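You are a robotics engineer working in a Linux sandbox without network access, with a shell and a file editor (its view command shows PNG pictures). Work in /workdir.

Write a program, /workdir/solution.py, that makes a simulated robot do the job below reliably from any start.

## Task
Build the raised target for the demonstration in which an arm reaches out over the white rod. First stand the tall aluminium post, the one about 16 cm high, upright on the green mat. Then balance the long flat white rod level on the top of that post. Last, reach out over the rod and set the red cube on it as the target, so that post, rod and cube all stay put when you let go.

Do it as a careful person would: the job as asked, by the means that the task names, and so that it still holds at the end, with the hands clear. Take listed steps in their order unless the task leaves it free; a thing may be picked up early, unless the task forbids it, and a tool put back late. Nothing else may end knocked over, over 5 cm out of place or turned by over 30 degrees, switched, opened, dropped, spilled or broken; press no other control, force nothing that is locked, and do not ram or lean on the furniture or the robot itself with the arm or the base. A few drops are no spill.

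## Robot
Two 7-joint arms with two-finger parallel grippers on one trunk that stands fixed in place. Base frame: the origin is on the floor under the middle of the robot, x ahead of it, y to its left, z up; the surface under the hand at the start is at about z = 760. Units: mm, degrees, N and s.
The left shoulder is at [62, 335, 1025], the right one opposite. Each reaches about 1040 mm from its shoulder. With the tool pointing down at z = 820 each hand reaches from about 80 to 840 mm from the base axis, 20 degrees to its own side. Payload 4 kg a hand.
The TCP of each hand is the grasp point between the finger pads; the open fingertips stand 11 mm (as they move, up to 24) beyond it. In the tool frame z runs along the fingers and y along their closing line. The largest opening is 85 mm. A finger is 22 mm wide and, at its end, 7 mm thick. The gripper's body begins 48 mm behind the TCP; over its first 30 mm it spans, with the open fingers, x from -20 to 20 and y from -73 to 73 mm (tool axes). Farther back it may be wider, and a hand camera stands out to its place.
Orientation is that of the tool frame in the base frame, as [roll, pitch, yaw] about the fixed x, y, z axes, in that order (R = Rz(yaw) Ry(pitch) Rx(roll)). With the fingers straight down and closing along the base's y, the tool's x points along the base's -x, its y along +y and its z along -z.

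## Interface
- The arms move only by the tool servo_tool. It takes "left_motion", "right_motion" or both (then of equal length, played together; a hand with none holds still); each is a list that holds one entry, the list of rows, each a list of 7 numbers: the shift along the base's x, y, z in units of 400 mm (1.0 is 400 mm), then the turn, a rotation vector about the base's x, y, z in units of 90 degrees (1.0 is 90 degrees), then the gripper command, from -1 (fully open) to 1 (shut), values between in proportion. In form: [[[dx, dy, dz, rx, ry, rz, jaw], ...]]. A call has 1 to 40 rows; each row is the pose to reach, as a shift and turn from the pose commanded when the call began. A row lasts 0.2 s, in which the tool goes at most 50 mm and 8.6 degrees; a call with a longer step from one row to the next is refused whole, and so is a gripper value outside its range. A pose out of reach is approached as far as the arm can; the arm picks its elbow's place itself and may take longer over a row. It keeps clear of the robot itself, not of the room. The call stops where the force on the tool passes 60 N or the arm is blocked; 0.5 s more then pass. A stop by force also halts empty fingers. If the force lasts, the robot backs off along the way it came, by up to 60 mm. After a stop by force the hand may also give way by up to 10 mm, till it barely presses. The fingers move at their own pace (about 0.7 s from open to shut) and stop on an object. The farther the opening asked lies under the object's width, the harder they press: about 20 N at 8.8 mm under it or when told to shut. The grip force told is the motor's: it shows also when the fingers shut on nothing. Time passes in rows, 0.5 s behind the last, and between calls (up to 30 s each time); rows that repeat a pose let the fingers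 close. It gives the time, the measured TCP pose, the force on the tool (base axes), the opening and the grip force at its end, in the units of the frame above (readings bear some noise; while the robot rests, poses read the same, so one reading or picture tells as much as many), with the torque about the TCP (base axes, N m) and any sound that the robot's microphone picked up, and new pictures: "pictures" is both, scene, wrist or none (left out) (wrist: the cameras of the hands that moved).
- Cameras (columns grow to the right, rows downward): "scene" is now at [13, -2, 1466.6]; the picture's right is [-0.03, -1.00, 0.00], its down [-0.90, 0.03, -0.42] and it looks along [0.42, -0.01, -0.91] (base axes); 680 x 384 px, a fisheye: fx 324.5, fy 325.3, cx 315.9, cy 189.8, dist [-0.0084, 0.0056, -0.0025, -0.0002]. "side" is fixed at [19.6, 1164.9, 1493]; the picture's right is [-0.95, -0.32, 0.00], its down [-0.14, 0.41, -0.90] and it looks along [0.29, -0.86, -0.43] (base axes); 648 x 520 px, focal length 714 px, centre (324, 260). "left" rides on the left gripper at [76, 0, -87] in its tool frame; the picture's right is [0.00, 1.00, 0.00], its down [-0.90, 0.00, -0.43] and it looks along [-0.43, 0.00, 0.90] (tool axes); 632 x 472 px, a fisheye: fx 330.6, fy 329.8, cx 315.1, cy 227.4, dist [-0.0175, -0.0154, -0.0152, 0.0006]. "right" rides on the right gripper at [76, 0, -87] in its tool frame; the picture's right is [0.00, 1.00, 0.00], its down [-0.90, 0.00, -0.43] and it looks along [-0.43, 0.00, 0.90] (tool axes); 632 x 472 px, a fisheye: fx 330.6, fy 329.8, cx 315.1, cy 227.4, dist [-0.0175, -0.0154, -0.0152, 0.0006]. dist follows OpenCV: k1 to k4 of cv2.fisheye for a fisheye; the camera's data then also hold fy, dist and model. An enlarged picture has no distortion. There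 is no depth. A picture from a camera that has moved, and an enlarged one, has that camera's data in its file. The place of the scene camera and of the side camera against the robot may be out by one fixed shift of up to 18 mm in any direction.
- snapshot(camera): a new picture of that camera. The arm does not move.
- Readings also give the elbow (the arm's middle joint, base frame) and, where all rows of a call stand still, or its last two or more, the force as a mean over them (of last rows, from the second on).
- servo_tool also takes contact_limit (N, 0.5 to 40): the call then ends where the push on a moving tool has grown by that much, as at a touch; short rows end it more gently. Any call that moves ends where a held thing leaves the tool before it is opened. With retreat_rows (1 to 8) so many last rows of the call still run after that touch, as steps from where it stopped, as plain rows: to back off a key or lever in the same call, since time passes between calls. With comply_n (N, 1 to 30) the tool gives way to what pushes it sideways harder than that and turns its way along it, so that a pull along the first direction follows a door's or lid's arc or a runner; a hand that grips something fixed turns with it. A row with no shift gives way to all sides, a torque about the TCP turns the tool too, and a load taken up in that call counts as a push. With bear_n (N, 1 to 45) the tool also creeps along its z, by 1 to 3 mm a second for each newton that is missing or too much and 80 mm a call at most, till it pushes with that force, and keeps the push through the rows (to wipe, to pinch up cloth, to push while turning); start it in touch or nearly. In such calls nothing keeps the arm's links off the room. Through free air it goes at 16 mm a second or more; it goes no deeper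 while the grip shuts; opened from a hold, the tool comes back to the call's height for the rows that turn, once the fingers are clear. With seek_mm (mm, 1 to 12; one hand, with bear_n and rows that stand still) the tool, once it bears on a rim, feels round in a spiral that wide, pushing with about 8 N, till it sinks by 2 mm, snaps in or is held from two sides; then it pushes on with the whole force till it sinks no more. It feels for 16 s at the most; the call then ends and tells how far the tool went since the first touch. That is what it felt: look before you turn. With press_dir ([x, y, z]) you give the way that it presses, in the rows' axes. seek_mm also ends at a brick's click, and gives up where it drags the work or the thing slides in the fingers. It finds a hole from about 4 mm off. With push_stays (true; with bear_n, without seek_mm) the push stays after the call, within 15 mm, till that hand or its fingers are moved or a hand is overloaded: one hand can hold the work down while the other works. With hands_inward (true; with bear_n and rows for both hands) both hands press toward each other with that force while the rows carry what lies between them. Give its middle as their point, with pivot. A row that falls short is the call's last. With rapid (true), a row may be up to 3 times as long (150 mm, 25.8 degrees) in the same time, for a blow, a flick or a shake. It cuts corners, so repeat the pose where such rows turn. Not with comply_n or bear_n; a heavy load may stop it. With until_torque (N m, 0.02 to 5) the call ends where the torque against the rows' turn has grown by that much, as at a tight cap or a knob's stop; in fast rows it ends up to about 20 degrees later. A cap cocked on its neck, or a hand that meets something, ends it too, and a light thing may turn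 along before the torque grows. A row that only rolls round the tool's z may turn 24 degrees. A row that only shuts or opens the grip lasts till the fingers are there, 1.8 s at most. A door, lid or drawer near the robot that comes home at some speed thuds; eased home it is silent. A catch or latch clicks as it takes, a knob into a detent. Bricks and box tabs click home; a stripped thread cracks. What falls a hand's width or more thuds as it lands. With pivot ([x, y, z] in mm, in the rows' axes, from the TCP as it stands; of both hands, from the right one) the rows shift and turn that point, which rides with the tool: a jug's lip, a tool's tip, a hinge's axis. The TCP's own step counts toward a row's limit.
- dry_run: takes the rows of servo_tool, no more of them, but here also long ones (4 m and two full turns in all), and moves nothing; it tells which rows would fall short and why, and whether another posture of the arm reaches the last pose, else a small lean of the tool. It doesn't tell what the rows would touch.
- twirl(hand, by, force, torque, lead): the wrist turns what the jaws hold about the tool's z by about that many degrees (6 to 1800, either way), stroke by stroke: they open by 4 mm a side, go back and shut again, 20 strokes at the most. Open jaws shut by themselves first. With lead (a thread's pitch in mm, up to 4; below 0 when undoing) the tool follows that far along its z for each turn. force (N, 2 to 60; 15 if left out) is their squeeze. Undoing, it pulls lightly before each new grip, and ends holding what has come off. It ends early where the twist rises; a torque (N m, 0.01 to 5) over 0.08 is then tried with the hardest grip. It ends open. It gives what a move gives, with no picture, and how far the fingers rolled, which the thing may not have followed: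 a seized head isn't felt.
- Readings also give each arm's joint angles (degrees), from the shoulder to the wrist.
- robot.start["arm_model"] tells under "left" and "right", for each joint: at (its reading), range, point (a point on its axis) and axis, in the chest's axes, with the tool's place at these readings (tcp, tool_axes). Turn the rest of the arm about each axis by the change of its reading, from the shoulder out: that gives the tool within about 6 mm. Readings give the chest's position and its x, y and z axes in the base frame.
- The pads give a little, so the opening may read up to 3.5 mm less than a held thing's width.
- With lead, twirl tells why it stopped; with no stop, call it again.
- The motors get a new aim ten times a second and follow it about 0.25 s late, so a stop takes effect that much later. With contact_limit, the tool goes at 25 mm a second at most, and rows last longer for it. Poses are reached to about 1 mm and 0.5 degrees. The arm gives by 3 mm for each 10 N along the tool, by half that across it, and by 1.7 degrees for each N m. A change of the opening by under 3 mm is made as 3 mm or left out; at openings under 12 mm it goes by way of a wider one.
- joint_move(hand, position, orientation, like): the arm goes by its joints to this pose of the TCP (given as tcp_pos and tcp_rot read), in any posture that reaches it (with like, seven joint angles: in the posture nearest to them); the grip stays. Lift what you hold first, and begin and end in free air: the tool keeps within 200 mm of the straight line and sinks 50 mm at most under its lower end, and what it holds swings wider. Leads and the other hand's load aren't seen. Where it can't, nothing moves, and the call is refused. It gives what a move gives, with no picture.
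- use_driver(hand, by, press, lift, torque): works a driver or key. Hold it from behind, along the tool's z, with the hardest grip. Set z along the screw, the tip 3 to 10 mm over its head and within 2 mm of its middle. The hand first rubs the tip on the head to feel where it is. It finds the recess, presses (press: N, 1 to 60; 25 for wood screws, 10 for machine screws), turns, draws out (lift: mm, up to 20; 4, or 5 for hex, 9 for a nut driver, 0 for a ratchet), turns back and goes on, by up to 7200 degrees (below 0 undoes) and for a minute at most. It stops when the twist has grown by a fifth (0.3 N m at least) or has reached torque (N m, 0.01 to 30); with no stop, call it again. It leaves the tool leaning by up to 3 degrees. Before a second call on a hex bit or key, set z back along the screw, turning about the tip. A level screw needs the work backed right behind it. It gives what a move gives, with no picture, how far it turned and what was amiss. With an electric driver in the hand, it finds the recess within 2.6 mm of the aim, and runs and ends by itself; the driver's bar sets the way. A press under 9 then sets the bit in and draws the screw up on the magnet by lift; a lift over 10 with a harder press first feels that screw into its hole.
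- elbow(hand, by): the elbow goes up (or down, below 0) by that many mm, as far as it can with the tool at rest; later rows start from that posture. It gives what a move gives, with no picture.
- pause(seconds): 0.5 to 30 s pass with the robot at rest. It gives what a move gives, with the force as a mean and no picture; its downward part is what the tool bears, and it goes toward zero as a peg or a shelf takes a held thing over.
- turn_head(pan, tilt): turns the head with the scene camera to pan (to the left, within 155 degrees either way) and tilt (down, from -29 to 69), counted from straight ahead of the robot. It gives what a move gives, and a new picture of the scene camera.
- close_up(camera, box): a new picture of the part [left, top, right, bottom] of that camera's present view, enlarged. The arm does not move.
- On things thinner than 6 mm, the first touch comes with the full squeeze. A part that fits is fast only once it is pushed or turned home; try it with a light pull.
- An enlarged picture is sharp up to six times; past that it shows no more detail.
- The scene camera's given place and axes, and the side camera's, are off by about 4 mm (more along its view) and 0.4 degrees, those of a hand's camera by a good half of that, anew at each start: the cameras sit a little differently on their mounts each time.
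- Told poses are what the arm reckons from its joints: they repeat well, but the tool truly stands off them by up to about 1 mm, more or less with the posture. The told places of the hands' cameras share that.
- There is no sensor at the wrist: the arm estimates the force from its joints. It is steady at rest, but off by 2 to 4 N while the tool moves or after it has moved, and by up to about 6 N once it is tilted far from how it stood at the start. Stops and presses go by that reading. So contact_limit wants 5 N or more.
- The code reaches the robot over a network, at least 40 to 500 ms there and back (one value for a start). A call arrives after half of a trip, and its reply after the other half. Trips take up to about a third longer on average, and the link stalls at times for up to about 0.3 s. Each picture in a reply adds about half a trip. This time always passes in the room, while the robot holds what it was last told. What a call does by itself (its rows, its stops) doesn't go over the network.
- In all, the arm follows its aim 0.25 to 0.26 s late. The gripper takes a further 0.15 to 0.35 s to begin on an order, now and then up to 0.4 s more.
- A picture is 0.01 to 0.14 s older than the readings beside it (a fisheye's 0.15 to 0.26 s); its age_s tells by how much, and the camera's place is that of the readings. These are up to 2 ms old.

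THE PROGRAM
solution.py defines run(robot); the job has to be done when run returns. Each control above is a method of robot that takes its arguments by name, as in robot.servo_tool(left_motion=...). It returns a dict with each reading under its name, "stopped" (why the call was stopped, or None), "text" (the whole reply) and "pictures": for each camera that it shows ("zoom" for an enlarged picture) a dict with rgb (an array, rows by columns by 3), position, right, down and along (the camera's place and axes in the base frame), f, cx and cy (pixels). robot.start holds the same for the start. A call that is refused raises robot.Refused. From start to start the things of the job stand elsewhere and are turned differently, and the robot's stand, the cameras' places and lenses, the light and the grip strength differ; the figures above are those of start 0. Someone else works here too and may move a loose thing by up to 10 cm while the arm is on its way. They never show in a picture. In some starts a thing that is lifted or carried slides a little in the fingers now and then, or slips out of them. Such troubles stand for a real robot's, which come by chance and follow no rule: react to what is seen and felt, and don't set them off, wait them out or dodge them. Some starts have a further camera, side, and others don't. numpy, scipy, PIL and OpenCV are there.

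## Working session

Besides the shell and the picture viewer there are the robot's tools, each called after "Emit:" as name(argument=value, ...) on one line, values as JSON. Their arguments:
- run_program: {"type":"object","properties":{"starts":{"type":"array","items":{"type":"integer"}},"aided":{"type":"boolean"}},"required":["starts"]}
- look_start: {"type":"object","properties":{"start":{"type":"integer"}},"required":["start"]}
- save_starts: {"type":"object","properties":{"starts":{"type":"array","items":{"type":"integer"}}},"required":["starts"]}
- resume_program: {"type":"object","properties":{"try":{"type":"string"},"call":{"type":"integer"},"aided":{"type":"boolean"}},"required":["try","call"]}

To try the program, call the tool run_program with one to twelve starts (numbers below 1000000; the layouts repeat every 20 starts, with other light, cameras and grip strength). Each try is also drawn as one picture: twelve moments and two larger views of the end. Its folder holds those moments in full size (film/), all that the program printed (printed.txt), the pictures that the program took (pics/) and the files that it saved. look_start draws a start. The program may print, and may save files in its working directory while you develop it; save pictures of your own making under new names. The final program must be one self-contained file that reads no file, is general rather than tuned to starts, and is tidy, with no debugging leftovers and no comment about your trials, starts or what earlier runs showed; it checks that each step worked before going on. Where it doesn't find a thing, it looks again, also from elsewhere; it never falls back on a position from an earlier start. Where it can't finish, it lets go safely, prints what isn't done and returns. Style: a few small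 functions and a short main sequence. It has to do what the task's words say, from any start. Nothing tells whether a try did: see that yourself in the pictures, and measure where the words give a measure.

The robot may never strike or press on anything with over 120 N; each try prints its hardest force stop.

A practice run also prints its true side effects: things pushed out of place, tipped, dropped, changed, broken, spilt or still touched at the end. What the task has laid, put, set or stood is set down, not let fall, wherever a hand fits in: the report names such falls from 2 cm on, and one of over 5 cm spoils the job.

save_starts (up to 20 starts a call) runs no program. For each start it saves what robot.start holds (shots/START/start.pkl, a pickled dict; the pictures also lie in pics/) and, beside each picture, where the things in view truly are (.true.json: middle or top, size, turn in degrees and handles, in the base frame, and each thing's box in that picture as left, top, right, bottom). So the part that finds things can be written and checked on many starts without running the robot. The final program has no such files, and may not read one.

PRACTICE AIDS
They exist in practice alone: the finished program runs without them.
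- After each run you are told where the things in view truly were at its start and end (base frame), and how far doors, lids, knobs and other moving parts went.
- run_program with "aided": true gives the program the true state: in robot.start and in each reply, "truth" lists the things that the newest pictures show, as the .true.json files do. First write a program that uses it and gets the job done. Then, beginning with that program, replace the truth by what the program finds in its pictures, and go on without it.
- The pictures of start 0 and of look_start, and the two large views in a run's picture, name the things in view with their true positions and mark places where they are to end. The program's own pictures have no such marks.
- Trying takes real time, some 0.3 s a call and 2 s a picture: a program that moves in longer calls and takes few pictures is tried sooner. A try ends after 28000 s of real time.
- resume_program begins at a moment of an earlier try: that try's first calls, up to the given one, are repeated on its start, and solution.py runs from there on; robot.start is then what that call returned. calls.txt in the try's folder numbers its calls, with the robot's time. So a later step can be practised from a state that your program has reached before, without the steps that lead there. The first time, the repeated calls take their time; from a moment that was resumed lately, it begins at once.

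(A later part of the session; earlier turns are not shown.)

View /workdir/dev/a.png

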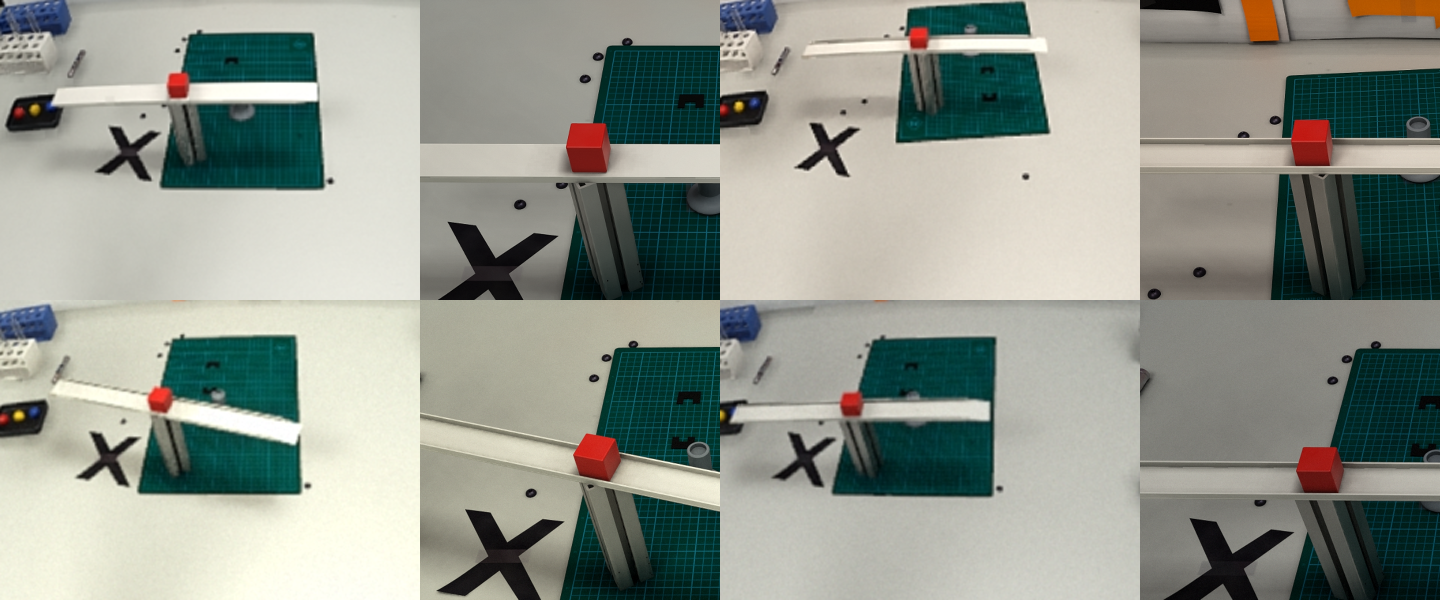

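Emit:
run_program(starts=[70,71,72,73,74,75,76,77,78,79], aided=false)

```text
start 70: the program ran to its end; ended at 229 s after 115 calls; force stops 0; side effects: none; picture: runs/029_start70/film.png
truly, at the start (base frame, mm): aluminium profile post middle [1008.0, -29.0, 840.0], turned -21.0 degrees; green grid mat middle [736.0, 160.0, 761.0], turned -90.0 degrees; white rod middle [369.0, 105.0, 764.0], turned 108.0 degrees; aluminium post top top [1008.0, -29.0, 920.0], turned -23.0 degrees; red cube middle [701.0, -201.0, 775.0], turned 129.0 degrees; esc key middle [507.0, -299.0, 793.0], slid to -0.0 (shut 0.0, open 3.0); grave key middle [487.0, -309.0, 791.0], slid to -0.0 (shut 0.0, open 3.0); media web key middle [535.0, -290.0, 793.0], slid to -0.0 (shut 0.0, open 1.0); tab key middle [472.0, -322.0, 790.0], slid to -0.0 (shut 0.0, open 3.0); one key middle [496.0, -326.0, 791.0], slid to -0.0 (shut 0.0, open 3.0); media mail key middle [543.0, -307.0, 793.0], slid to -0.0 (shut 0.0, open 1.0); caps key middle [456.0, -332.0, 788.0], slid to -0.0 (shut 0.0, open 3.0); function one key middle [524.0, -333.0, 793.0], slid to -0.0 (shut 0.0, open 3.0); letter q key middle [483.0, -343.0, 790.0], slid to -0.0 (shut 0.0, open 3.0); shift key middle [442.0, -345.0, 787.0], slid to -0.0 (shut 0.0, open 3.0); two key middle [504.0, -343.0, 791.0], slid to -0.0 (shut 0.0, open 3.0)
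truly, at the end (base frame, mm): aluminium profile post middle [577.0, 238.0, 843.0], turned 30.0 degrees; green grid mat middle [736.0, 160.0, 761.0], turned -90.0 degrees; white rod middle [579.0, 239.0, 927.0], turned 90.0 degrees; aluminium post top top [577.0, 238.0, 923.0], turned 28.0 degrees; red cube middle [578.0, 238.0, 940.0], turned 91.0 degrees; right alt key middle [514.0, -532.0, 785.0], slid to -0.0 (shut 0.0, open 3.0); menu key middle [525.0, -553.0, 785.0], slid to -0.0 (shut 0.0, open 3.0); space key middle [479.0, -462.0, 785.0], slid to -0.0 (shut 0.0, open 3.0); right ctrl key middle [537.0, -577.0, 785.0], slid to -0.0 (shut 0.0, open 3.0); dot key middle [524.0, -509.0, 787.0], slid to -0.0 (shut 0.0, open 3.0); comma key middle [515.0, -492.0, 787.0], slid to -0.0 (shut 0.0, open 3.0); slash key middle [532.0, -526.0, 787.0], slid to -0.0 (shut 0.0, open 3.0); letter m key middle [507.0, -475.0, 787.0], slid to -0.0 (shut 0.0, open 3.0); letter n key middle [498.0, -458.0, 787.0], slid to -0.0 (shut 0.0, open 3.0); right shift key middle [548.0, -557.0, 787.0], slid to -0.0 (shut 0.0, open 3.0); left key middle [550.0, -603.0, 785.0], slid to -0.0 (shut 0.0, open 3.0)
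truly, parts that move: esc key slides from 0 (shut) to 3 (open) mm: -0 at the start, -0 to -0 on the way, -0 at the end; grave key slides from 0 (shut) to 3 (open) mm: -0 at the start, -0 to -0 on the way, -0 at the end; media web key slides from 0 (shut) to 1 (open) mm: -0 at the start, -0 to -0 on the way, -0 at the end; tab key slides from 0 (shut) to 3 (open) mm: -0 at the start, -0 to -0 on the way, -0 at the end; one key slides from 0 (shut) to 3 (open) mm: -0 at the start, -0 to -0 on the way, -0 at the end; media mail key slides from 0 (shut) to 1 (open) mm: -0 at the start, -0 to -0 on the way, -0 at the end; caps key slides from 0 (shut) to 3 (open) mm: -0 at the start, -0 to -0 on the way, -0 at the end; function one key slides from 0 (shut) to 3 (open) mm: -0 at the start, -0 to -0 on the way, -0 at the end
Post, rod and cube are in place.

start 71: the program ran to its end; ended at 249 s after 114 calls; force stops 0; side effects: none; picture: runs/029_start71/film.png
truly, at the start (base frame, mm): aluminium profile post middle [607.0, -228.0, 840.0], turned 105.0 degrees; green grid mat middle [736.0, 60.0, 761.0], turned -90.0 degrees; white rod middle [420.0, -149.0, 764.0], turned 3.0 degrees; aluminium post top top [607.0, -228.0, 920.0], turned 103.0 degrees; red cube middle [690.0, -290.0, 775.0], turned 101.0 degrees; grave key middle [487.0, -409.0, 791.0], slid to -0.0 (shut 0.0, open 3.0); tab key middle [472.0, -422.0, 790.0], slid to -0.0 (shut 0.0, open 3.0); one key middle [496.0, -426.0, 791.0], slid to -0.0 (shut 0.0, open 3.0); esc key middle [507.0, -399.0, 793.0], slid to -0.0 (shut 0.0, open 3.0); letter q key middle [483.0, -443.0, 790.0], slid to -0.0 (shut 0.0, open 3.0); caps key middle [456.0, -432.0, 788.0], slid to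 -0.0 (shut 0.0, open 3.0); two key middle [504.0, -443.0, 791.0], slid to -0.0 (shut 0.0, open 3.0); function one key middle [524.0, -433.0, 793.0], slid to -0.0 (shut 0.0, open 3.0); letter a key middle [468.0, -456.0, 788.0], slid to -0.0 (shut 0.0, open 3.0); letter w key middle [491.0, -460.0, 790.0], slid to -0.0 (shut 0.0, open 3.0); shift key middle [442.0, -445.0, 787.0], slid to -0.0 (shut 0.0, open 3.0)
truly, at the end (base frame, mm): aluminium profile post middle [584.0, 140.0, 843.0], turned 150.0 degrees; green grid mat middle [736.0, 60.0, 761.0], turned -90.0 degrees; white rod middle [581.0, 139.0, 927.0], turned -90.0 degrees; aluminium post top top [584.0, 140.0, 923.0], turned 148.0 degrees; red cube middle [578.0, 139.0, 940.0], turned 90.0 degrees; space key middle [479.0, -562.0, 785.0], slid to -0.0 (shut 0.0, open 3.0); alt key middle [444.0, -492.0, 785.0], slid to -0.0 (shut 0.0, open 3.0); letter v key middle [481.0, -524.0, 787.0], slid to -0.0 (shut 0.0, open 3.0); letter b key middle [490.0, -541.0, 787.0], slid to -0.0 (shut 0.0, open 3.0); letter c key middle [473.0, -507.0, 787.0], slid to -0.0 (shut 0.0, open 3.0); letter n key middle [498.0, -558.0, 787.0], slid to -0.0 (shut 0.0, open 3.0); letter x key middle [464.0, -490.0, 787.0], slid to -0.0 (shut 0.0, open 3.0); fn key middle [433.0, -471.0, 785.0], slid to -0.0 (shut 0.0, open 3.0); letter m key middle [507.0, -575.0, 787.0], slid to -0.0 (shut 0.0, open 3.0); letter g key middle [502.0, -524.0, 788.0], slid to -0.0 (shut 0.0, open 3.0); letter z key middle [455.0, -473.0, 787.0], slid to -0.0 (shut 0.0, open 3.0)
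truly, parts that move: grave key slides from 0 (shut) to 3 (open) mm: -0 at the start, -0 to -0 on the way, -0 at the end; tab key slides from 0 (shut) to 3 (open) mm: -0 at the start, -0 to -0 on the way, -0 at the end; one key slides from 0 (shut) to 3 (open) mm: -0 at the start, -0 to -0 on the way, -0 at the end; esc key slides from 0 (shut) to 3 (open) mm: -0 at the start, -0 to -0 on the way, -0 at the end; letter q key slides from 0 (shut) to 3 (open) mm: -0 at the start, -0 to -0 on the way, -0 at the end; caps key slides from 0 (shut) to 3 (open) mm: -0 at the start, -0 to -0 on the way, -0 at the end; two key slides from 0 (shut) to 3 (open) mm: -0 at the start, -0 to -0 on the way, -0 at the end; function one key slides from 0 (shut) to 3 (open) mm: -0 at the start, -0 to -0 on the way, -0 at the end
Post, rod and cube are in place.

start 72: the program ran to its end; ended at 520 s after 317 calls; force stops 0; side effects: rod was dropped, not set down; picture: runs/029_start72/film.png
truly, at the start (base frame, mm): aluminium profile post middle [733.0, -80.0, 840.0], turned -58.0 degrees; green grid mat middle [786.0, 110.0, 761.0], turned -90.0 degrees; white rod middle [502.0, 57.0, 764.0], turned -92.0 degrees; aluminium post top top [733.0, -80.0, 920.0], turned -60.0 degrees; red cube middle [716.0, -226.0, 775.0], turned -56.0 degrees; grave key middle [537.0, -359.0, 791.0], slid to -0.0 (shut 0.0, open 3.0); esc key middle [557.0, -349.0, 793.0], slid to -0.0 (shut 0.0, open 3.0); tab key middle [522.0, -372.0, 790.0], slid to -0.0 (shut 0.0, open 3.0); caps key middle [506.0, -382.0, 788.0], slid to -0.0 (shut 0.0, open 3.0); media web key middle [585.0, -340.0, 793.0], slid to -0.0 (shut 0.0, open 1.0); ctrl key middle [471.0, -397.0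, 785.0], slid to -0.0 (shut 0.0, open 3.0); one key middle [546.0, -376.0, 791.0], slid to -0.0 (shut 0.0, open 3.0); shift key middle [492.0, -395.0, 787.0], slid to -0.0 (shut 0.0, open 3.0); letter q key middle [533.0, -393.0, 790.0], slid to -0.0 (shut 0.0, open 3.0); media mail key middle [593.0, -357.0, 793.0], slid to -0.0 (shut 0.0, open 1.0); letter a key middle [518.0, -406.0, 788.0], slid to -0.0 (shut 0.0, open 3.0)
truly, at the end (base frame, mm): aluminium profile post middle [636.0, 202.0, 843.0], turned -45.0 degrees; green grid mat middle [786.0, 110.0, 761.0], turned -90.0 degrees; white rod middle [636.0, 201.0, 927.0], turned -91.0 degrees; aluminium post top top [636.0, 202.0, 923.0], turned -47.0 degrees; red cube middle [637.0, 199.0, 940.0], turned -90.0 degrees; space key middle [529.0, -512.0, 785.0], slid to -0.0 (shut 0.0, open 3.0); alt key middle [494.0, -442.0, 785.0], slid to -0.0 (shut 0.0, open 3.0); letter b key middle [540.0, -491.0, 787.0], slid to -0.0 (shut 0.0, open 3.0); letter n key middle [548.0, -508.0, 787.0], slid to -0.0 (shut 0.0, open 3.0); letter v key middle [531.0, -474.0, 787.0], slid to -0.0 (shut 0.0, open 3.0); letter m key middle [557.0, -525.0, 787.0], slid to -0.0 (shut 0.0, open 3.0); right alt key middle [564.0, -582.0, 785.0], slid to -0.0 (shut 0.0, open 3.0); letter c key middle [523.0, -457.0, 787.0], slid to -0.0 (shut 0.0, open 3.0); comma key middle [565.0, -542.0, 787.0], slid to -0.0 (shut 0.0, open 3.0); fn key middle [483.0, -421.0, 785.0], slid to -0.0 (shut 0.0, open 3.0); letter x key middle [514.0, -440.0, 787.0], slid to -0.0 (shut 0.0, open 3.0)
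truly, parts that move: grave key slides from 0 (shut) to 3 (open) mm: -0 at the start, -0 to -0 on the way, -0 at the end; esc key slides from 0 (shut) to 3 (open) mm: -0 at the start, -0 to -0 on the way, -0 at the end; tab key slides from 0 (shut) to 3 (open) mm: -0 at the start, -0 to -0 on the way, -0 at the end; caps key slides from 0 (shut) to 3 (open) mm: -0 at the start, -0 to -0 on the way, -0 at the end; media web key slides from 0 (shut) to 1 (open) mm: -0 at the start, -0 to -0 on the way, -0 at the end; ctrl key slides from 0 (shut) to 3 (open) mm: -0 at the start, -0 to -0 on the way, -0 at the end; one key slides from 0 (shut) to 3 (open) mm: -0 at the start, -0 to -0 on the way, -0 at the end; shift key slides from 0 (shut) to 3 (open) mm: -0 at the start, -0 to -0 on the way, -0 at the end
Setback: stopped in row 6 (left hand): the held thing left the tool; the commanded pose is now the measured one
Setback: stopped in row 11 (left hand): the held thing left the tool; the commanded pose is now the measured one
Setback: stopped in row 7 (left hand): the held thing left the tool; the commanded pose is now the measured one
Setback: stopped in row 4 (left hand): the held thing left the tool; the commanded pose is now the measured one
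Setback: stopped in row 4 (left hand): the held thing left the tool; the commanded pose is now the measured one
Setback: stopped in row 10 (left hand): the held thing left the tool; the commanded pose is now the measured one
Setback: stopped in row 4 (left hand): the held thing left the tool; the commanded pose is now the measured one
Post, rod and cube are in place.

start 73: the program ran to its end; ended at 1542 s after 566 calls; force stops 0; side effects: post tipped; picture: runs/029_start73/film.png
truly, at the start (base frame, mm): aluminium profile post middle [902.0, -140.0, 840.0], turned -126.0 degrees; green grid mat middle [736.0, 160.0, 761.0], turned -90.0 degrees; white rod middle [432.0, -159.0, 764.0], turned 180.0 degrees; aluminium post top top [902.0, -140.0, 920.0], turned -128.0 degrees; red cube middle [725.0, -182.0, 775.0], turned 16.0 degrees; tab key middle [472.0, -322.0, 790.0], slid to -0.0 (shut 0.0, open 3.0); caps key middle [456.0, -332.0, 788.0], slid to -0.0 (shut 0.0, open 3.0); grave key middle [487.0, -309.0, 791.0], slid to -0.0 (shut 0.0, open 3.0); shift key middle [442.0, -345.0, 787.0], slid to -0.0 (shut 0.0, open 3.0); letter q key middle [483.0, -343.0, 790.0], slid to -0.0 (shut 0.0, open 3.0); one key middle [496.0, -326.0, 791.0], slid to -0.0 (shut 0.0, open 3.0); letter a key middle [468.0, -356.0, 788.0], slid to -0.0 (shut 0.0, open 3.0); ctrl key middle [421.0, -347.0, 785.0], slid to -0.0 (shut 0.0, open 3.0); esc key middle [507.0, -299.0, 793.0], slid to -0.0 (shut 0.0, open 3.0); two key middle [504.0, -343.0, 791.0], slid to -0.0 (shut 0.0, open 3.0); letter w key middle [491.0, -360.0, 790.0], slid to -0.0 (shut 0.0, open 3.0)
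truly, at the end (base frame, mm): aluminium profile post middle [658.0, -27.0, 782.0], turned 90.0 degrees; green grid mat middle [736.0, 160.0, 761.0], turned -90.0 degrees; white rod middle [432.0, -159.0, 764.0], turned 180.0 degrees; aluminium post top top [731.0, 6.0, 783.0], turned 10.0 degrees; red cube middle [725.0, -182.0, 775.0], turned 16.0 degrees; right alt key middle [514.0, -532.0, 785.0], slid to -0.0 (shut 0.0, open 3.0); menu key middle [525.0, -553.0, 785.0], slid to -0.0 (shut 0.0, open 3.0); space key middle [479.0, -462.0, 785.0], slid to -0.0 (shut 0.0, open 3.0); right ctrl key middle [537.0, -577.0, 785.0], slid to -0.0 (shut 0.0, open 3.0); dot key middle [524.0, -509.0, 787.0], slid to -0.0 (shut 0.0, open 3.0); comma key middle [515.0, -492.0, 787.0], slid to -0.0 (shut 0.0, open 3.0); slash key middle [532.0, -526.0, 787.0], slid to -0.0 (shut 0.0, open 3.0); letter m key middle [507.0, -475.0, 787.0], slid to -0.0 (shut 0.0, open 3.0); right shift key middle [548.0, -557.0, 787.0], slid to -0.0 (shut 0.0, open 3.0); letter n key middle [498.0, -458.0, 787.0], slid to -0.0 (shut 0.0, open 3.0); left key middle [550.0, -603.0, 785.0], slid to -0.0 (shut 0.0, open 3.0)
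truly, parts that move: tab key slides from 0 (shut) to 3 (open) mm: -0 at the start, -0 to -0 on the way, -0 at the end; caps key slides from 0 (shut) to 3 (open) mm: -0 at the start, -0 to -0 on the way, -0 at the end; grave key slides from 0 (shut) to 3 (open) mm: -0 at the start, -0 to -0 on the way, -0 at the end; shift key slides from 0 (shut) to 3 (open) mm: -0 at the start, -0 to -0 on the way, -0 at the end; letter q key slides from 0 (shut) to 3 (open) mm: -0 at the start, -0 to -0 on the way, -0 at the end; one key slides from 0 (shut) to 3 (open) mm: -0 at the start, -0 to -0 on the way, -0 at the end; letter a key slides from 0 (shut) to 3 (open) mm: -0 at the start, -0 to -0 on the way, -0 at the end; ctrl key slides from 0 (shut) to 3 (open) mm: -0 at the start, -0 to -0 on the way, -0 at the end
Setback: stopped in row 12 (left hand): the held thing left the tool; the commanded pose is now the measured one
Setback: stopped in row 5 (right hand): the held thing left the tool; the commanded pose is now the measured one
Setback: stopped in row 5 (right hand): the held thing left the tool; the commanded pose is now the measured one
Setback: stopped in row 16 (right hand): the held thing left the tool; the commanded pose is now the measured one
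Setback: the post is nowhere to be seen
Setback: the post is nowhere to be seen
Setback: the post is nowhere to be seen
Setback: the post is nowhere to be seen
Setback: the post is nowhere to be seen
Setback: the post is nowhere to be seen
Setback: the post is nowhere to be seen
Setback: the post is nowhere to be seen
Setback: the post is nowhere to be seen
Setback: the post is nowhere to be seen
Not in place: post, rod, cube

start 74: the program ran to its end; ended at 214 s after 120 calls; force stops 0; side effects: none; picture: runs/029_start74/film.png
truly, at the start (base frame, mm): aluminium profile post middle [633.0, -143.0, 840.0], turned 66.0 degrees; green grid mat middle [786.0, 60.0, 761.0], turned -90.0 degrees; white rod middle [410.0, -60.0, 764.0], turned 89.0 degrees; aluminium post top top [633.0, -143.0, 920.0], turned 64.0 degrees; red cube middle [743.0, -137.0, 775.0], turned 19.0 degrees; paper letter x middle [648.0, 287.0, 762.0], turned -90.0 degrees; esc key middle [557.0, -399.0, 793.0], slid to -0.0 (shut 0.0, open 3.0); grave key middle [537.0, -409.0, 791.0], slid to -0.0 (shut 0.0, open 3.0); tab key middle [522.0, -422.0, 790.0], slid to -0.0 (shut 0.0, open 3.0); grey ball stand middle [749.0, 67.0, 794.0], turned -90.0 degrees; media web key middle [585.0, -390.0, 793.0], slid to -0.0 (shut 0.0, open 1.0); caps key middle [506.0, -432.0, 788.0], slid to -0.0 (shut 0.0, open 3.0); one key middle [546.0, -426.0, 791.0], slid to -0.0 (shut 0.0, open 3.0); ctrl key middle [471.0, -447.0, 785.0], slid to -0.0 (shut 0.0, open 3.0); shift key middle [492.0, -445.0, 787.0], slid to -0.0 (shut 0.0, open 3.0); media mail key middle [593.0, -407.0, 793.0], slid to -0.0 (shut 0.0, open 1.0)
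truly, at the end (base frame, mm): aluminium profile post middle [618.0, 140.0, 843.0], turned 75.0 degrees; green grid mat middle [786.0, 60.0, 761.0], turned -90.0 degrees; white rod middle [619.0, 139.0, 927.0], turned 75.0 degrees; aluminium post top top [618.0, 140.0, 923.0], turned 73.0 degrees; red cube middle [620.0, 141.0, 940.0], turned 75.0 degrees; alt key middle [494.0, -492.0, 785.0], slid to -0.0 (shut 0.0, open 3.0); space key middle [529.0, -562.0, 785.0], slid to -0.0 (shut 0.0, open 3.0); fn key middle [483.0, -471.0, 785.0], slid to -0.0 (shut 0.0, open 3.0); letter c key middle [523.0, -507.0, 787.0], slid to -0.0 (shut 0.0, open 3.0); letter v key middle [531.0, -524.0, 787.0], slid to -0.0 (shut 0.0, open 3.0); letter x key middle [514.0, -490.0, 787.0], slid to -0.0 (shut 0.0, open 3.0); ctrl key middle [471.0, -447.0, 785.0], slid to -0.0 (shut 0.0, open 3.0); letter b key middle [540.0, -541.0, 787.0], slid to -0.0 (shut 0.0, open 3.0); letter z key middle [505.0, -473.0, 787.0], slid to -0.0 (shut 0.0, open 3.0); letter n key middle [548.0, -558.0, 787.0], slid to -0.0 (shut 0.0, open 3.0); shift key middle [492.0, -445.0, 787.0], slid to -0.0 (shut 0.0, open 3.0)
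truly, parts that move: esc key slides from 0 (shut) to 3 (open) mm: -0 at the start, -0 to -0 on the way, -0 at the end; grave key slides from 0 (shut) to 3 (open) mm: -0 at the start, -0 to -0 on the way, -0 at the end; tab key slides from 0 (shut) to 3 (open) mm: -0 at the start, -0 to -0 on the way, -0 at the end; media web key slides from 0 (shut) to 1 (open) mm: -0 at the start, -0 to -0 on the way, -0 at the end; caps key slides from 0 (shut) to 3 (open) mm: -0 at the start, -0 to -0 on the way, -0 at the end; one key slides from 0 (shut) to 3 (open) mm: -0 at the start, -0 to -0 on the way, -0 at the end; ctrl key slides from 0 (shut) to 3 (open) mm: -0 at the start, -0 to -0 on the way, -0 at the end; shift key slides from 0 (shut) to 3 (open) mm: -0 at the start, -0 to -0 on the way, -0 at the end
Post, rod and cube are in place.

start 75: the program ran to its end; ended at 895 s after 401 calls; force stops 0; side effects: none; picture: runs/029_start75/film.png
truly, at the start (base frame, mm): aluminium profile post middle [832.0, -75.0, 840.0], turned 40.0 degrees; green grid mat middle [747.0, 139.0, 761.0], turned 84.0 degrees; white rod middle [388.0, 213.0, 764.0], turned 81.0 degrees; aluminium post top top [832.0, -75.0, 920.0], turned 38.0 degrees; red cube middle [547.0, -194.0, 775.0], turned 169.0 degrees; esc key middle [507.0, -299.0, 793.0], slid to -0.0 (shut 0.0, open 3.0); media web key middle [535.0, -290.0, 793.0], slid to -0.0 (shut 0.0, open 1.0); grave key middle [487.0, -309.0, 791.0], slid to -0.0 (shut 0.0, open 3.0); tab key middle [472.0, -322.0, 790.0], slid to -0.0 (shut 0.0, open 3.0); media mail key middle [543.0, -307.0, 793.0], slid to -0.0 (shut 0.0, open 1.0); one key middle [496.0, -326.0, 791.0], slid to -0.0 (shut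 0.0, open 3.0); caps key middle [456.0, -332.0, 788.0], slid to -0.0 (shut 0.0, open 3.0); function one key middle [524.0, -333.0, 793.0], slid to -0.0 (shut 0.0, open 3.0); letter q key middle [483.0, -343.0, 790.0], slid to -0.0 (shut 0.0, open 3.0); shift key middle [442.0, -345.0, 787.0], slid to -0.0 (shut 0.0, open 3.0); two key middle [504.0, -343.0, 791.0], slid to -0.0 (shut 0.0, open 3.0)
truly, at the end (base frame, mm): aluminium profile post middle [603.0, 237.0, 843.0], turned 30.0 degrees; green grid mat middle [747.0, 139.0, 761.0], turned 84.0 degrees; white rod middle [601.0, 237.0, 927.0], turned 90.0 degrees; aluminium post top top [603.0, 237.0, 923.0], turned 28.0 degrees; red cube middle [602.0, 235.0, 940.0], turned -91.0 degrees; right alt key middle [514.0, -532.0, 785.0], slid to -0.0 (shut 0.0, open 3.0); menu key middle [525.0, -553.0, 785.0], slid to -0.0 (shut 0.0, open 3.0); space key middle [479.0, -462.0, 785.0], slid to -0.0 (shut 0.0, open 3.0); right ctrl key middle [537.0, -577.0, 785.0], slid to -0.0 (shut 0.0, open 3.0); dot key middle [524.0, -509.0, 787.0], slid to -0.0 (shut 0.0, open 3.0); comma key middle [515.0, -492.0, 787.0], slid to -0.0 (shut 0.0, open 3.0); slash key middle [532.0, -526.0, 787.0], slid to -0.0 (shut 0.0, open 3.0); letter m key middle [507.0, -475.0, 787.0], slid to -0.0 (shut 0.0, open 3.0); right shift key middle [548.0, -557.0, 787.0], slid to -0.0 (shut 0.0, open 3.0); letter n key middle [498.0, -458.0, 787.0], slid to -0.0 (shut 0.0, open 3.0); left key middle [550.0, -603.0, 785.0], slid to -0.0 (shut 0.0, open 3.0)
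truly, parts that move: esc key slides from 0 (shut) to 3 (open) mm: -0 at the start, -0 to -0 on the way, -0 at the end; media web key slides from 0 (shut) to 1 (open) mm: -0 at the start, -0 to -0 on the way, -0 at the end; grave key slides from 0 (shut) to 3 (open) mm: -0 at the start, -0 to -0 on the way, -0 at the end; tab key slides from 0 (shut) to 3 (open) mm: -0 at the start, -0 to -0 on the way, -0 at the end; media mail key slides from 0 (shut) to 1 (open) mm: -0 at the start, -0 to -0 on the way, -0 at the end; one key slides from 0 (shut) to 3 (open) mm: -0 at the start, -0 to -0 on the way, -0 at the end; caps key slides from 0 (shut) to 3 (open) mm: -0 at the start, -0 to -0 on the way, -0 at the end; function one key slides from 0 (shut) to 3 (open) mm: -0 at the start, -0 to -0 on the way, -0 at the end
Setback: stopped in row 13 (left hand): the held thing left the tool; the commanded pose is now the measured one
Setback: stopped in row 7 (right hand): the held thing left the tool; the commanded pose is now the measured one
Setback: the post is not where it was expected
Setback: the post is not where it was expected
Setback: the post in the hand is not where it was expected
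Setback: the post in the hand is not where it was expected
Setback: the post in the hand is not where it was expected
Setback: the post is not where it was expected
Setback: stopped in row 6 (right hand): the held thing left the tool; the commanded pose is now the measured one
Setback: the post in the hand is not where it was expected
Post, rod and cube are in place.

start 76: the program ran to its end; ended at 270 s after 132 calls; force stops 0; side effects: none; picture: runs/029_start76/film.png
truly, at the start (base frame, mm): aluminium profile post middle [948.0, -195.0, 840.0], turned -28.0 degrees; green grid mat middle [786.0, 110.0, 761.0], turned -90.0 degrees; white rod middle [364.0, 186.0, 764.0], turned 101.0 degrees; aluminium post top top [948.0, -195.0, 920.0], turned -30.0 degrees; red cube middle [578.0, -86.0, 775.0], turned -114.0 degrees; grave key middle [537.0, -359.0, 791.0], slid to -0.0 (shut 0.0, open 3.0); esc key middle [557.0, -349.0, 793.0], slid to -0.0 (shut 0.0, open 3.0); tab key middle [522.0, -372.0, 790.0], slid to -0.0 (shut 0.0, open 3.0); caps key middle [506.0, -382.0, 788.0], slid to -0.0 (shut 0.0, open 3.0); ctrl key middle [471.0, -397.0, 785.0], slid to -0.0 (shut 0.0, open 3.0); shift key middle [492.0, -395.0, 787.0], slid to -0.0 (shut 0.0, open 3.0); media web key middle [585.0, -340.0, 793.0], slid to -0.0 (shut 0.0, open 1.0); one key middle [546.0, -376.0, 791.0], slid to -0.0 (shut 0.0, open 3.0); letter q key middle [533.0, -393.0, 790.0], slid to -0.0 (shut 0.0, open 3.0); letter a key middle [518.0, -406.0, 788.0], slid to -0.0 (shut 0.0, open 3.0); media mail key middle [593.0, -357.0, 793.0], slid to -0.0 (shut 0.0, open 1.0)
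truly, at the end (base frame, mm): aluminium profile post middle [623.0, 190.0, 843.0], turned 15.0 degrees; green grid mat middle [786.0, 110.0, 761.0], turned -90.0 degrees; white rod middle [625.0, 190.0, 927.0], turned 119.0 degrees; aluminium post top top [623.0, 190.0, 923.0], turned 13.0 degrees; red cube middle [625.0, 190.0, 940.0], turned -150.0 degrees; space key middle [529.0, -512.0, 785.0], slid to -0.0 (shut 0.0, open 3.0); alt key middle [494.0, -442.0, 785.0], slid to -0.0 (shut 0.0, open 3.0); letter b key middle [540.0, -491.0, 787.0], slid to -0.0 (shut 0.0, open 3.0); letter n key middle [548.0, -508.0, 787.0], slid to -0.0 (shut 0.0, open 3.0); letter v key middle [531.0, -474.0, 787.0], slid to -0.0 (shut 0.0, open 3.0); letter m key middle [557.0, -525.0, 787.0], slid to -0.0 (shut 0.0, open 3.0); right alt key middle [564.0, -582.0, 785.0], slid to -0.0 (shut 0.0, open 3.0); letter c key middle [523.0, -457.0, 787.0], slid to -0.0 (shut 0.0, open 3.0); comma key middle [565.0, -542.0, 787.0], slid to -0.0 (shut 0.0, open 3.0); fn key middle [483.0, -421.0, 785.0], slid to -0.0 (shut 0.0, open 3.0); letter x key middle [514.0, -440.0, 787.0], slid to -0.0 (shut 0.0, open 3.0)
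truly, parts that move: grave key slides from 0 (shut) to 3 (open) mm: -0 at the start, -0 to -0 on the way, -0 at the end; esc key slides from 0 (shut) to 3 (open) mm: -0 at the start, -0 to -0 on the way, -0 at the end; tab key slides from 0 (shut) to 3 (open) mm: -0 at the start, -0 to -0 on the way, -0 at the end; caps key slides from 0 (shut) to 3 (open) mm: -0 at the start, -0 to -0 on the way, -0 at the end; ctrl key slides from 0 (shut) to 3 (open) mm: -0 at the start, -0 to -0 on the way, -0 at the end; shift key slides from 0 (shut) to 3 (open) mm: -0 at the start, -0 to -0 on the way, -0 at the end; media web key slides from 0 (shut) to 1 (open) mm: -0 at the start, -0 to -0 on the way, -0 at the end; one key slides from 0 (shut) to 3 (open) mm: -0 at the start, -0 to -0 on the way, -0 at the end
Setback: stopped in row 1 (left hand): the held thing left the tool; the commanded pose is now the measured one
Post, rod and cube are in place.

start 77: the program ran to its end; ended at 237 s after 123 calls; force stops 0; side effects: none; picture: runs/029_start77/film.png
truly, at the start (base frame, mm): aluminium profile post middle [917.0, -246.0, 840.0], turned -163.0 degrees; green grid mat middle [786.0, 110.0, 761.0], turned -90.0 degrees; white rod middle [329.0, 38.0, 764.0], turned 88.0 degrees; aluminium post top top [917.0, -246.0, 920.0], turned -165.0 degrees; red cube middle [540.0, -77.0, 775.0], turned -94.0 degrees; ctrl key middle [471.0, -397.0, 785.0], slid to -0.0 (shut 0.0, open 3.0); caps key middle [506.0, -382.0, 788.0], slid to -0.0 (shut 0.0, open 3.0); tab key middle [522.0, -372.0, 790.0], slid to -0.0 (shut 0.0, open 3.0); grave key middle [537.0, -359.0, 791.0], slid to -0.0 (shut 0.0, open 3.0); shift key middle [492.0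, -395.0, 787.0], slid to -0.0 (shut 0.0, open 3.0); esc key middle [557.0, -349.0, 793.0], slid to -0.0 (shut 0.0, open 3.0); one key middle [546.0, -376.0, 791.0], slid to -0.0 (shut 0.0, open 3.0); fn key middle [483.0, -421.0, 785.0], slid to -0.0 (shut 0.0, open 3.0); letter q key middle [533.0, -393.0, 790.0], slid to -0.0 (shut 0.0, open 3.0); letter a key middle [518.0, -406.0, 788.0], slid to -0.0 (shut 0.0, open 3.0); media web key middle [585.0, -340.0, 793.0], slid to -0.0 (shut 0.0, open 1.0)
truly, at the end (base frame, mm): aluminium profile post middle [629.0, 181.0, 843.0], turned -165.0 degrees; green grid mat middle [786.0, 110.0, 761.0], turned -90.0 degrees; white rod middle [629.0, 180.0, 927.0], turned 105.0 degrees; aluminium post top top [629.0, 181.0, 923.0], turned -167.0 degrees; red cube middle [629.0, 181.0, 940.0], turned -76.0 degrees; space key middle [529.0, -512.0, 785.0], slid to -0.0 (shut 0.0, open 3.0); alt key middle [494.0, -442.0, 785.0], slid to -0.0 (shut 0.0, open 3.0); letter b key middle [540.0, -491.0, 787.0], slid to -0.0 (shut 0.0, open 3.0); letter n key middle [548.0, -508.0, 787.0], slid to -0.0 (shut 0.0, open 3.0); letter v key middle [531.0, -474.0, 787.0], slid to -0.0 (shut 0.0, open 3.0); letter m key middle [557.0, -525.0, 787.0], slid to -0.0 (shut 0.0, open 3.0); right alt key middle [564.0, -582.0, 785.0], slid to -0.0 (shut 0.0, open 3.0); letter c key middle [523.0, -457.0, 787.0], slid to -0.0 (shut 0.0, open 3.0); comma key middle [565.0, -542.0, 787.0], slid to -0.0 (shut 0.0, open 3.0); fn key middle [483.0, -421.0, 785.0], slid to -0.0 (shut 0.0, open 3.0); letter x key middle [514.0, -440.0, 787.0], slid to -0.0 (shut 0.0, open 3.0)
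truly, parts that move: ctrl key slides from 0 (shut) to 3 (open) mm: -0 at the start, -0 to -0 on the way, -0 at the end; caps key slides from 0 (shut) to 3 (open) mm: -0 at the start, -0 to -0 on the way, -0 at the end; tab key slides from 0 (shut) to 3 (open) mm: -0 at the start, -0 to -0 on the way, -0 at the end; grave key slides from 0 (shut) to 3 (open) mm: -0 at the start, -0 to -0 on the way, -0 at the end; shift key slides from 0 (shut) to 3 (open) mm: -0 at the start, -0 to -0 on the way, -0 at the end; esc key slides from 0 (shut) to 3 (open) mm: -0 at the start, -0 to -0 on the way, -0 at the end; one key slides from 0 (shut) to 3 (open) mm: -0 at the start, -0 to -0 on the way, -0 at the end; fn key slides from 0 (shut) to 3 (open) mm: -0 at the start, -0 to -0 on the way, -0 at the end
Post, rod and cube are in place.

start 78: the program ran to its end; ended at 219 s after 106 calls; force stops 0; side effects: none; picture: runs/029_start78/film.png
truly, at the start (base frame, mm): aluminium profile post middle [669.0, -188.0, 840.0], turned -29.0 degrees; green grid mat middle [736.0, 160.0, 761.0], turned -90.0 degrees; white rod middle [301.0, 194.0, 764.0], turned -91.0 degrees; aluminium post top top [669.0, -188.0, 920.0], turned -31.0 degrees; red cube middle [497.0, -192.0, 775.0], turned -153.0 degrees; grave key middle [487.0, -309.0, 791.0], slid to -0.0 (shut 0.0, open 3.0); esc key middle [507.0, -299.0, 793.0], slid to -0.0 (shut 0.0, open 3.0); tab key middle [472.0, -322.0, 790.0], slid to -0.0 (shut 0.0, open 3.0); media web key middle [535.0, -290.0, 793.0], slid to -0.0 (shut 0.0, open 1.0); caps key middle [456.0, -332.0, 788.0], slid to -0.0 (shut 0.0, open 3.0); one key middle [496.0, -326.0, 791.0], slid to -0.0 (shut 0.0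, open 3.0); shift key middle [442.0, -345.0, 787.0], slid to -0.0 (shut 0.0, open 3.0); ctrl key middle [422.0, -347.0, 785.0], slid to -0.0 (shut 0.0, open 3.0); letter q key middle [483.0, -343.0, 790.0], slid to -0.0 (shut 0.0, open 3.0); media mail key middle [544.0, -307.0, 793.0], slid to -0.0 (shut 0.0, open 1.0); two key middle [504.0, -343.0, 791.0], slid to -0.0 (shut 0.0, open 3.0)
truly, at the end (base frame, mm): aluminium profile post middle [581.0, 251.0, 843.0], turned -15.0 degrees; green grid mat middle [736.0, 160.0, 761.0], turned -90.0 degrees; white rod middle [579.0, 254.0, 927.0], turned -90.0 degrees; aluminium post top top [581.0, 251.0, 923.0], turned -17.0 degrees; red cube middle [579.0, 248.0, 940.0], turned 179.0 degrees; right alt key middle [514.0, -532.0, 785.0], slid to -0.0 (shut 0.0, open 3.0); menu key middle [525.0, -553.0, 785.0], slid to -0.0 (shut 0.0, open 3.0); space key middle [479.0, -462.0, 785.0], slid to -0.0 (shut 0.0, open 3.0); right ctrl key middle [537.0, -576.0, 785.0], slid to -0.0 (shut 0.0, open 3.0); dot key middle [524.0, -509.0, 787.0], slid to -0.0 (shut 0.0, open 3.0); comma key middle [515.0, -492.0, 787.0], slid to -0.0 (shut 0.0, open 3.0); slash key middle [532.0, -525.0, 787.0], slid to -0.0 (shut 0.0, open 3.0); letter m key middle [507.0, -475.0, 787.0], slid to -0.0 (shut 0.0, open 3.0); right shift key middle [548.0, -557.0, 787.0], slid to -0.0 (shut 0.0, open 3.0); letter n key middle [498.0, -458.0, 787.0], slid to -0.0 (shut 0.0, open 3.0); left key middle [550.0, -603.0, 785.0], slid to -0.0 (shut 0.0, open 3.0)
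truly, parts that move: grave key slides from 0 (shut) to 3 (open) mm: -0 at the start, -0 to -0 on the way, -0 at the end; esc key slides from 0 (shut) to 3 (open) mm: -0 at the start, -0 to -0 on the way, -0 at the end; tab key slides from 0 (shut) to 3 (open) mm: -0 at the start, -0 to -0 on the way, -0 at the end; media web key slides from 0 (shut) to 1 (open) mm: -0 at the start, -0 to -0 on the way, -0 at the end; caps key slides from 0 (shut) to 3 (open) mm: -0 at the start, -0 to -0 on the way, -0 at the end; one key slides from 0 (shut) to 3 (open) mm: -0 at the start, -0 to -0 on the way, -0 at the end; shift key slides from 0 (shut) to 3 (open) mm: -0 at the start, -0 to -0 on the way, -0 at the end; ctrl key slides from 0 (shut) to 3 (open) mm: -0 at the start, -0 to -0 on the way, -0 at the end
Post, rod and cube are in place.

start 79: the program ran to its end; ended at 439 s after 203 calls; force stops 0; side effects: none; picture: runs/029_start79/film.png
truly, at the start (base frame, mm): aluminium profile post middle [927.0, -245.0, 840.0], turned 21.0 degrees; green grid mat middle [786.0, 110.0, 761.0], turned -90.0 degrees; white rod middle [466.0, 67.0, 764.0], turned -84.0 degrees; aluminium post top top [927.0, -245.0, 920.0], turned 19.0 degrees; red cube middle [713.0, -259.0, 775.0], turned 63.0 degrees; grave key middle [537.0, -359.0, 791.0], slid to -0.0 (shut 0.0, open 3.0); tab key middle [522.0, -372.0, 790.0], slid to -0.0 (shut 0.0, open 3.0); esc key middle [557.0, -349.0, 793.0], slid to -0.0 (shut 0.0, open 3.0); caps key middle [506.0, -382.0, 788.0], slid to -0.0 (shut 0.0, open 3.0); ctrl key middle [471.0, -397.0, 785.0], slid to -0.0 (shut 0.0, open 3.0); shift key middle [492.0, -395.0, 787.0], slid to -0.0 (shut 0.0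, open 3.0); one key middle [546.0, -376.0, 791.0], slid to -0.0 (shut 0.0, open 3.0); media web key middle [585.0, -340.0, 793.0], slid to -0.0 (shut 0.0, open 1.0); letter q key middle [533.0, -393.0, 790.0], slid to -0.0 (shut 0.0, open 3.0); letter a key middle [518.0, -406.0, 788.0], slid to -0.0 (shut 0.0, open 3.0); fn key middle [483.0, -421.0, 785.0], slid to -0.0 (shut 0.0, open 3.0)
truly, at the end (base frame, mm): aluminium profile post middle [623.0, 197.0, 843.0], turned -75.0 degrees; green grid mat middle [786.0, 110.0, 761.0], turned -90.0 degrees; white rod middle [621.0, 197.0, 927.0], turned -90.0 degrees; aluminium post top top [623.0, 197.0, 923.0], turned -77.0 degrees; red cube middle [621.0, 206.0, 940.0], turned 1.0 degrees; space key middle [529.0, -512.0, 785.0], slid to -0.0 (shut 0.0, open 3.0); alt key middle [494.0, -442.0, 785.0], slid to -0.0 (shut 0.0, open 3.0); letter b key middle [540.0, -491.0, 787.0], slid to -0.0 (shut 0.0, open 3.0); letter n key middle [548.0, -508.0, 787.0], slid to -0.0 (shut 0.0, open 3.0); letter v key middle [531.0, -474.0, 787.0], slid to -0.0 (shut 0.0, open 3.0); letter m key middle [557.0, -525.0, 787.0], slid to -0.0 (shut 0.0, open 3.0); right alt key middle [564.0, -582.0, 785.0], slid to -0.0 (shut 0.0, open 3.0); letter c key middle [523.0, -457.0, 787.0], slid to -0.0 (shut 0.0, open 3.0); comma key middle [565.0, -542.0, 787.0], slid to -0.0 (shut 0.0, open 3.0); fn key middle [483.0, -421.0, 785.0], slid to -0.0 (shut 0.0, open 3.0); letter x key middle [514.0, -440.0, 787.0], slid to -0.0 (shut 0.0, open 3.0)
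truly, parts that move: grave key slides from 0 (shut) to 3 (open) mm: -0 at the start, -0 to -0 on the way, -0 at the end; tab key slides from 0 (shut) to 3 (open) mm: -0 at the start, -0 to -0 on the way, -0 at the end; esc key slides from 0 (shut) to 3 (open) mm: -0 at the start, -0 to -0 on the way, -0 at the end; caps key slides from 0 (shut) to 3 (open) mm: -0 at the start, -0 to -0 on the way, -0 at the end; ctrl key slides from 0 (shut) to 3 (open) mm: -0 at the start, -0 to -0 on the way, -0 at the end; shift key slides from 0 (shut) to 3 (open) mm: -0 at the start, -0 to -0 on the way, -0 at the end; one key slides from 0 (shut) to 3 (open) mm: -0 at the start, -0 to -0 on the way, -0 at the end; media web key slides from 0 (shut) to 1 (open) mm: -0 at the start, -0 to -0 on the way, -0 at the end
Setback: stopped in row 10 (right hand): the held thing left the tool; the commanded pose is now the measured one
Setback: stopped in row 7 (right hand): the held thing left the tool; the commanded pose is now the measured one
Setback: the post in the hand is not where it was expected
Post, rod and cube are in place.
```

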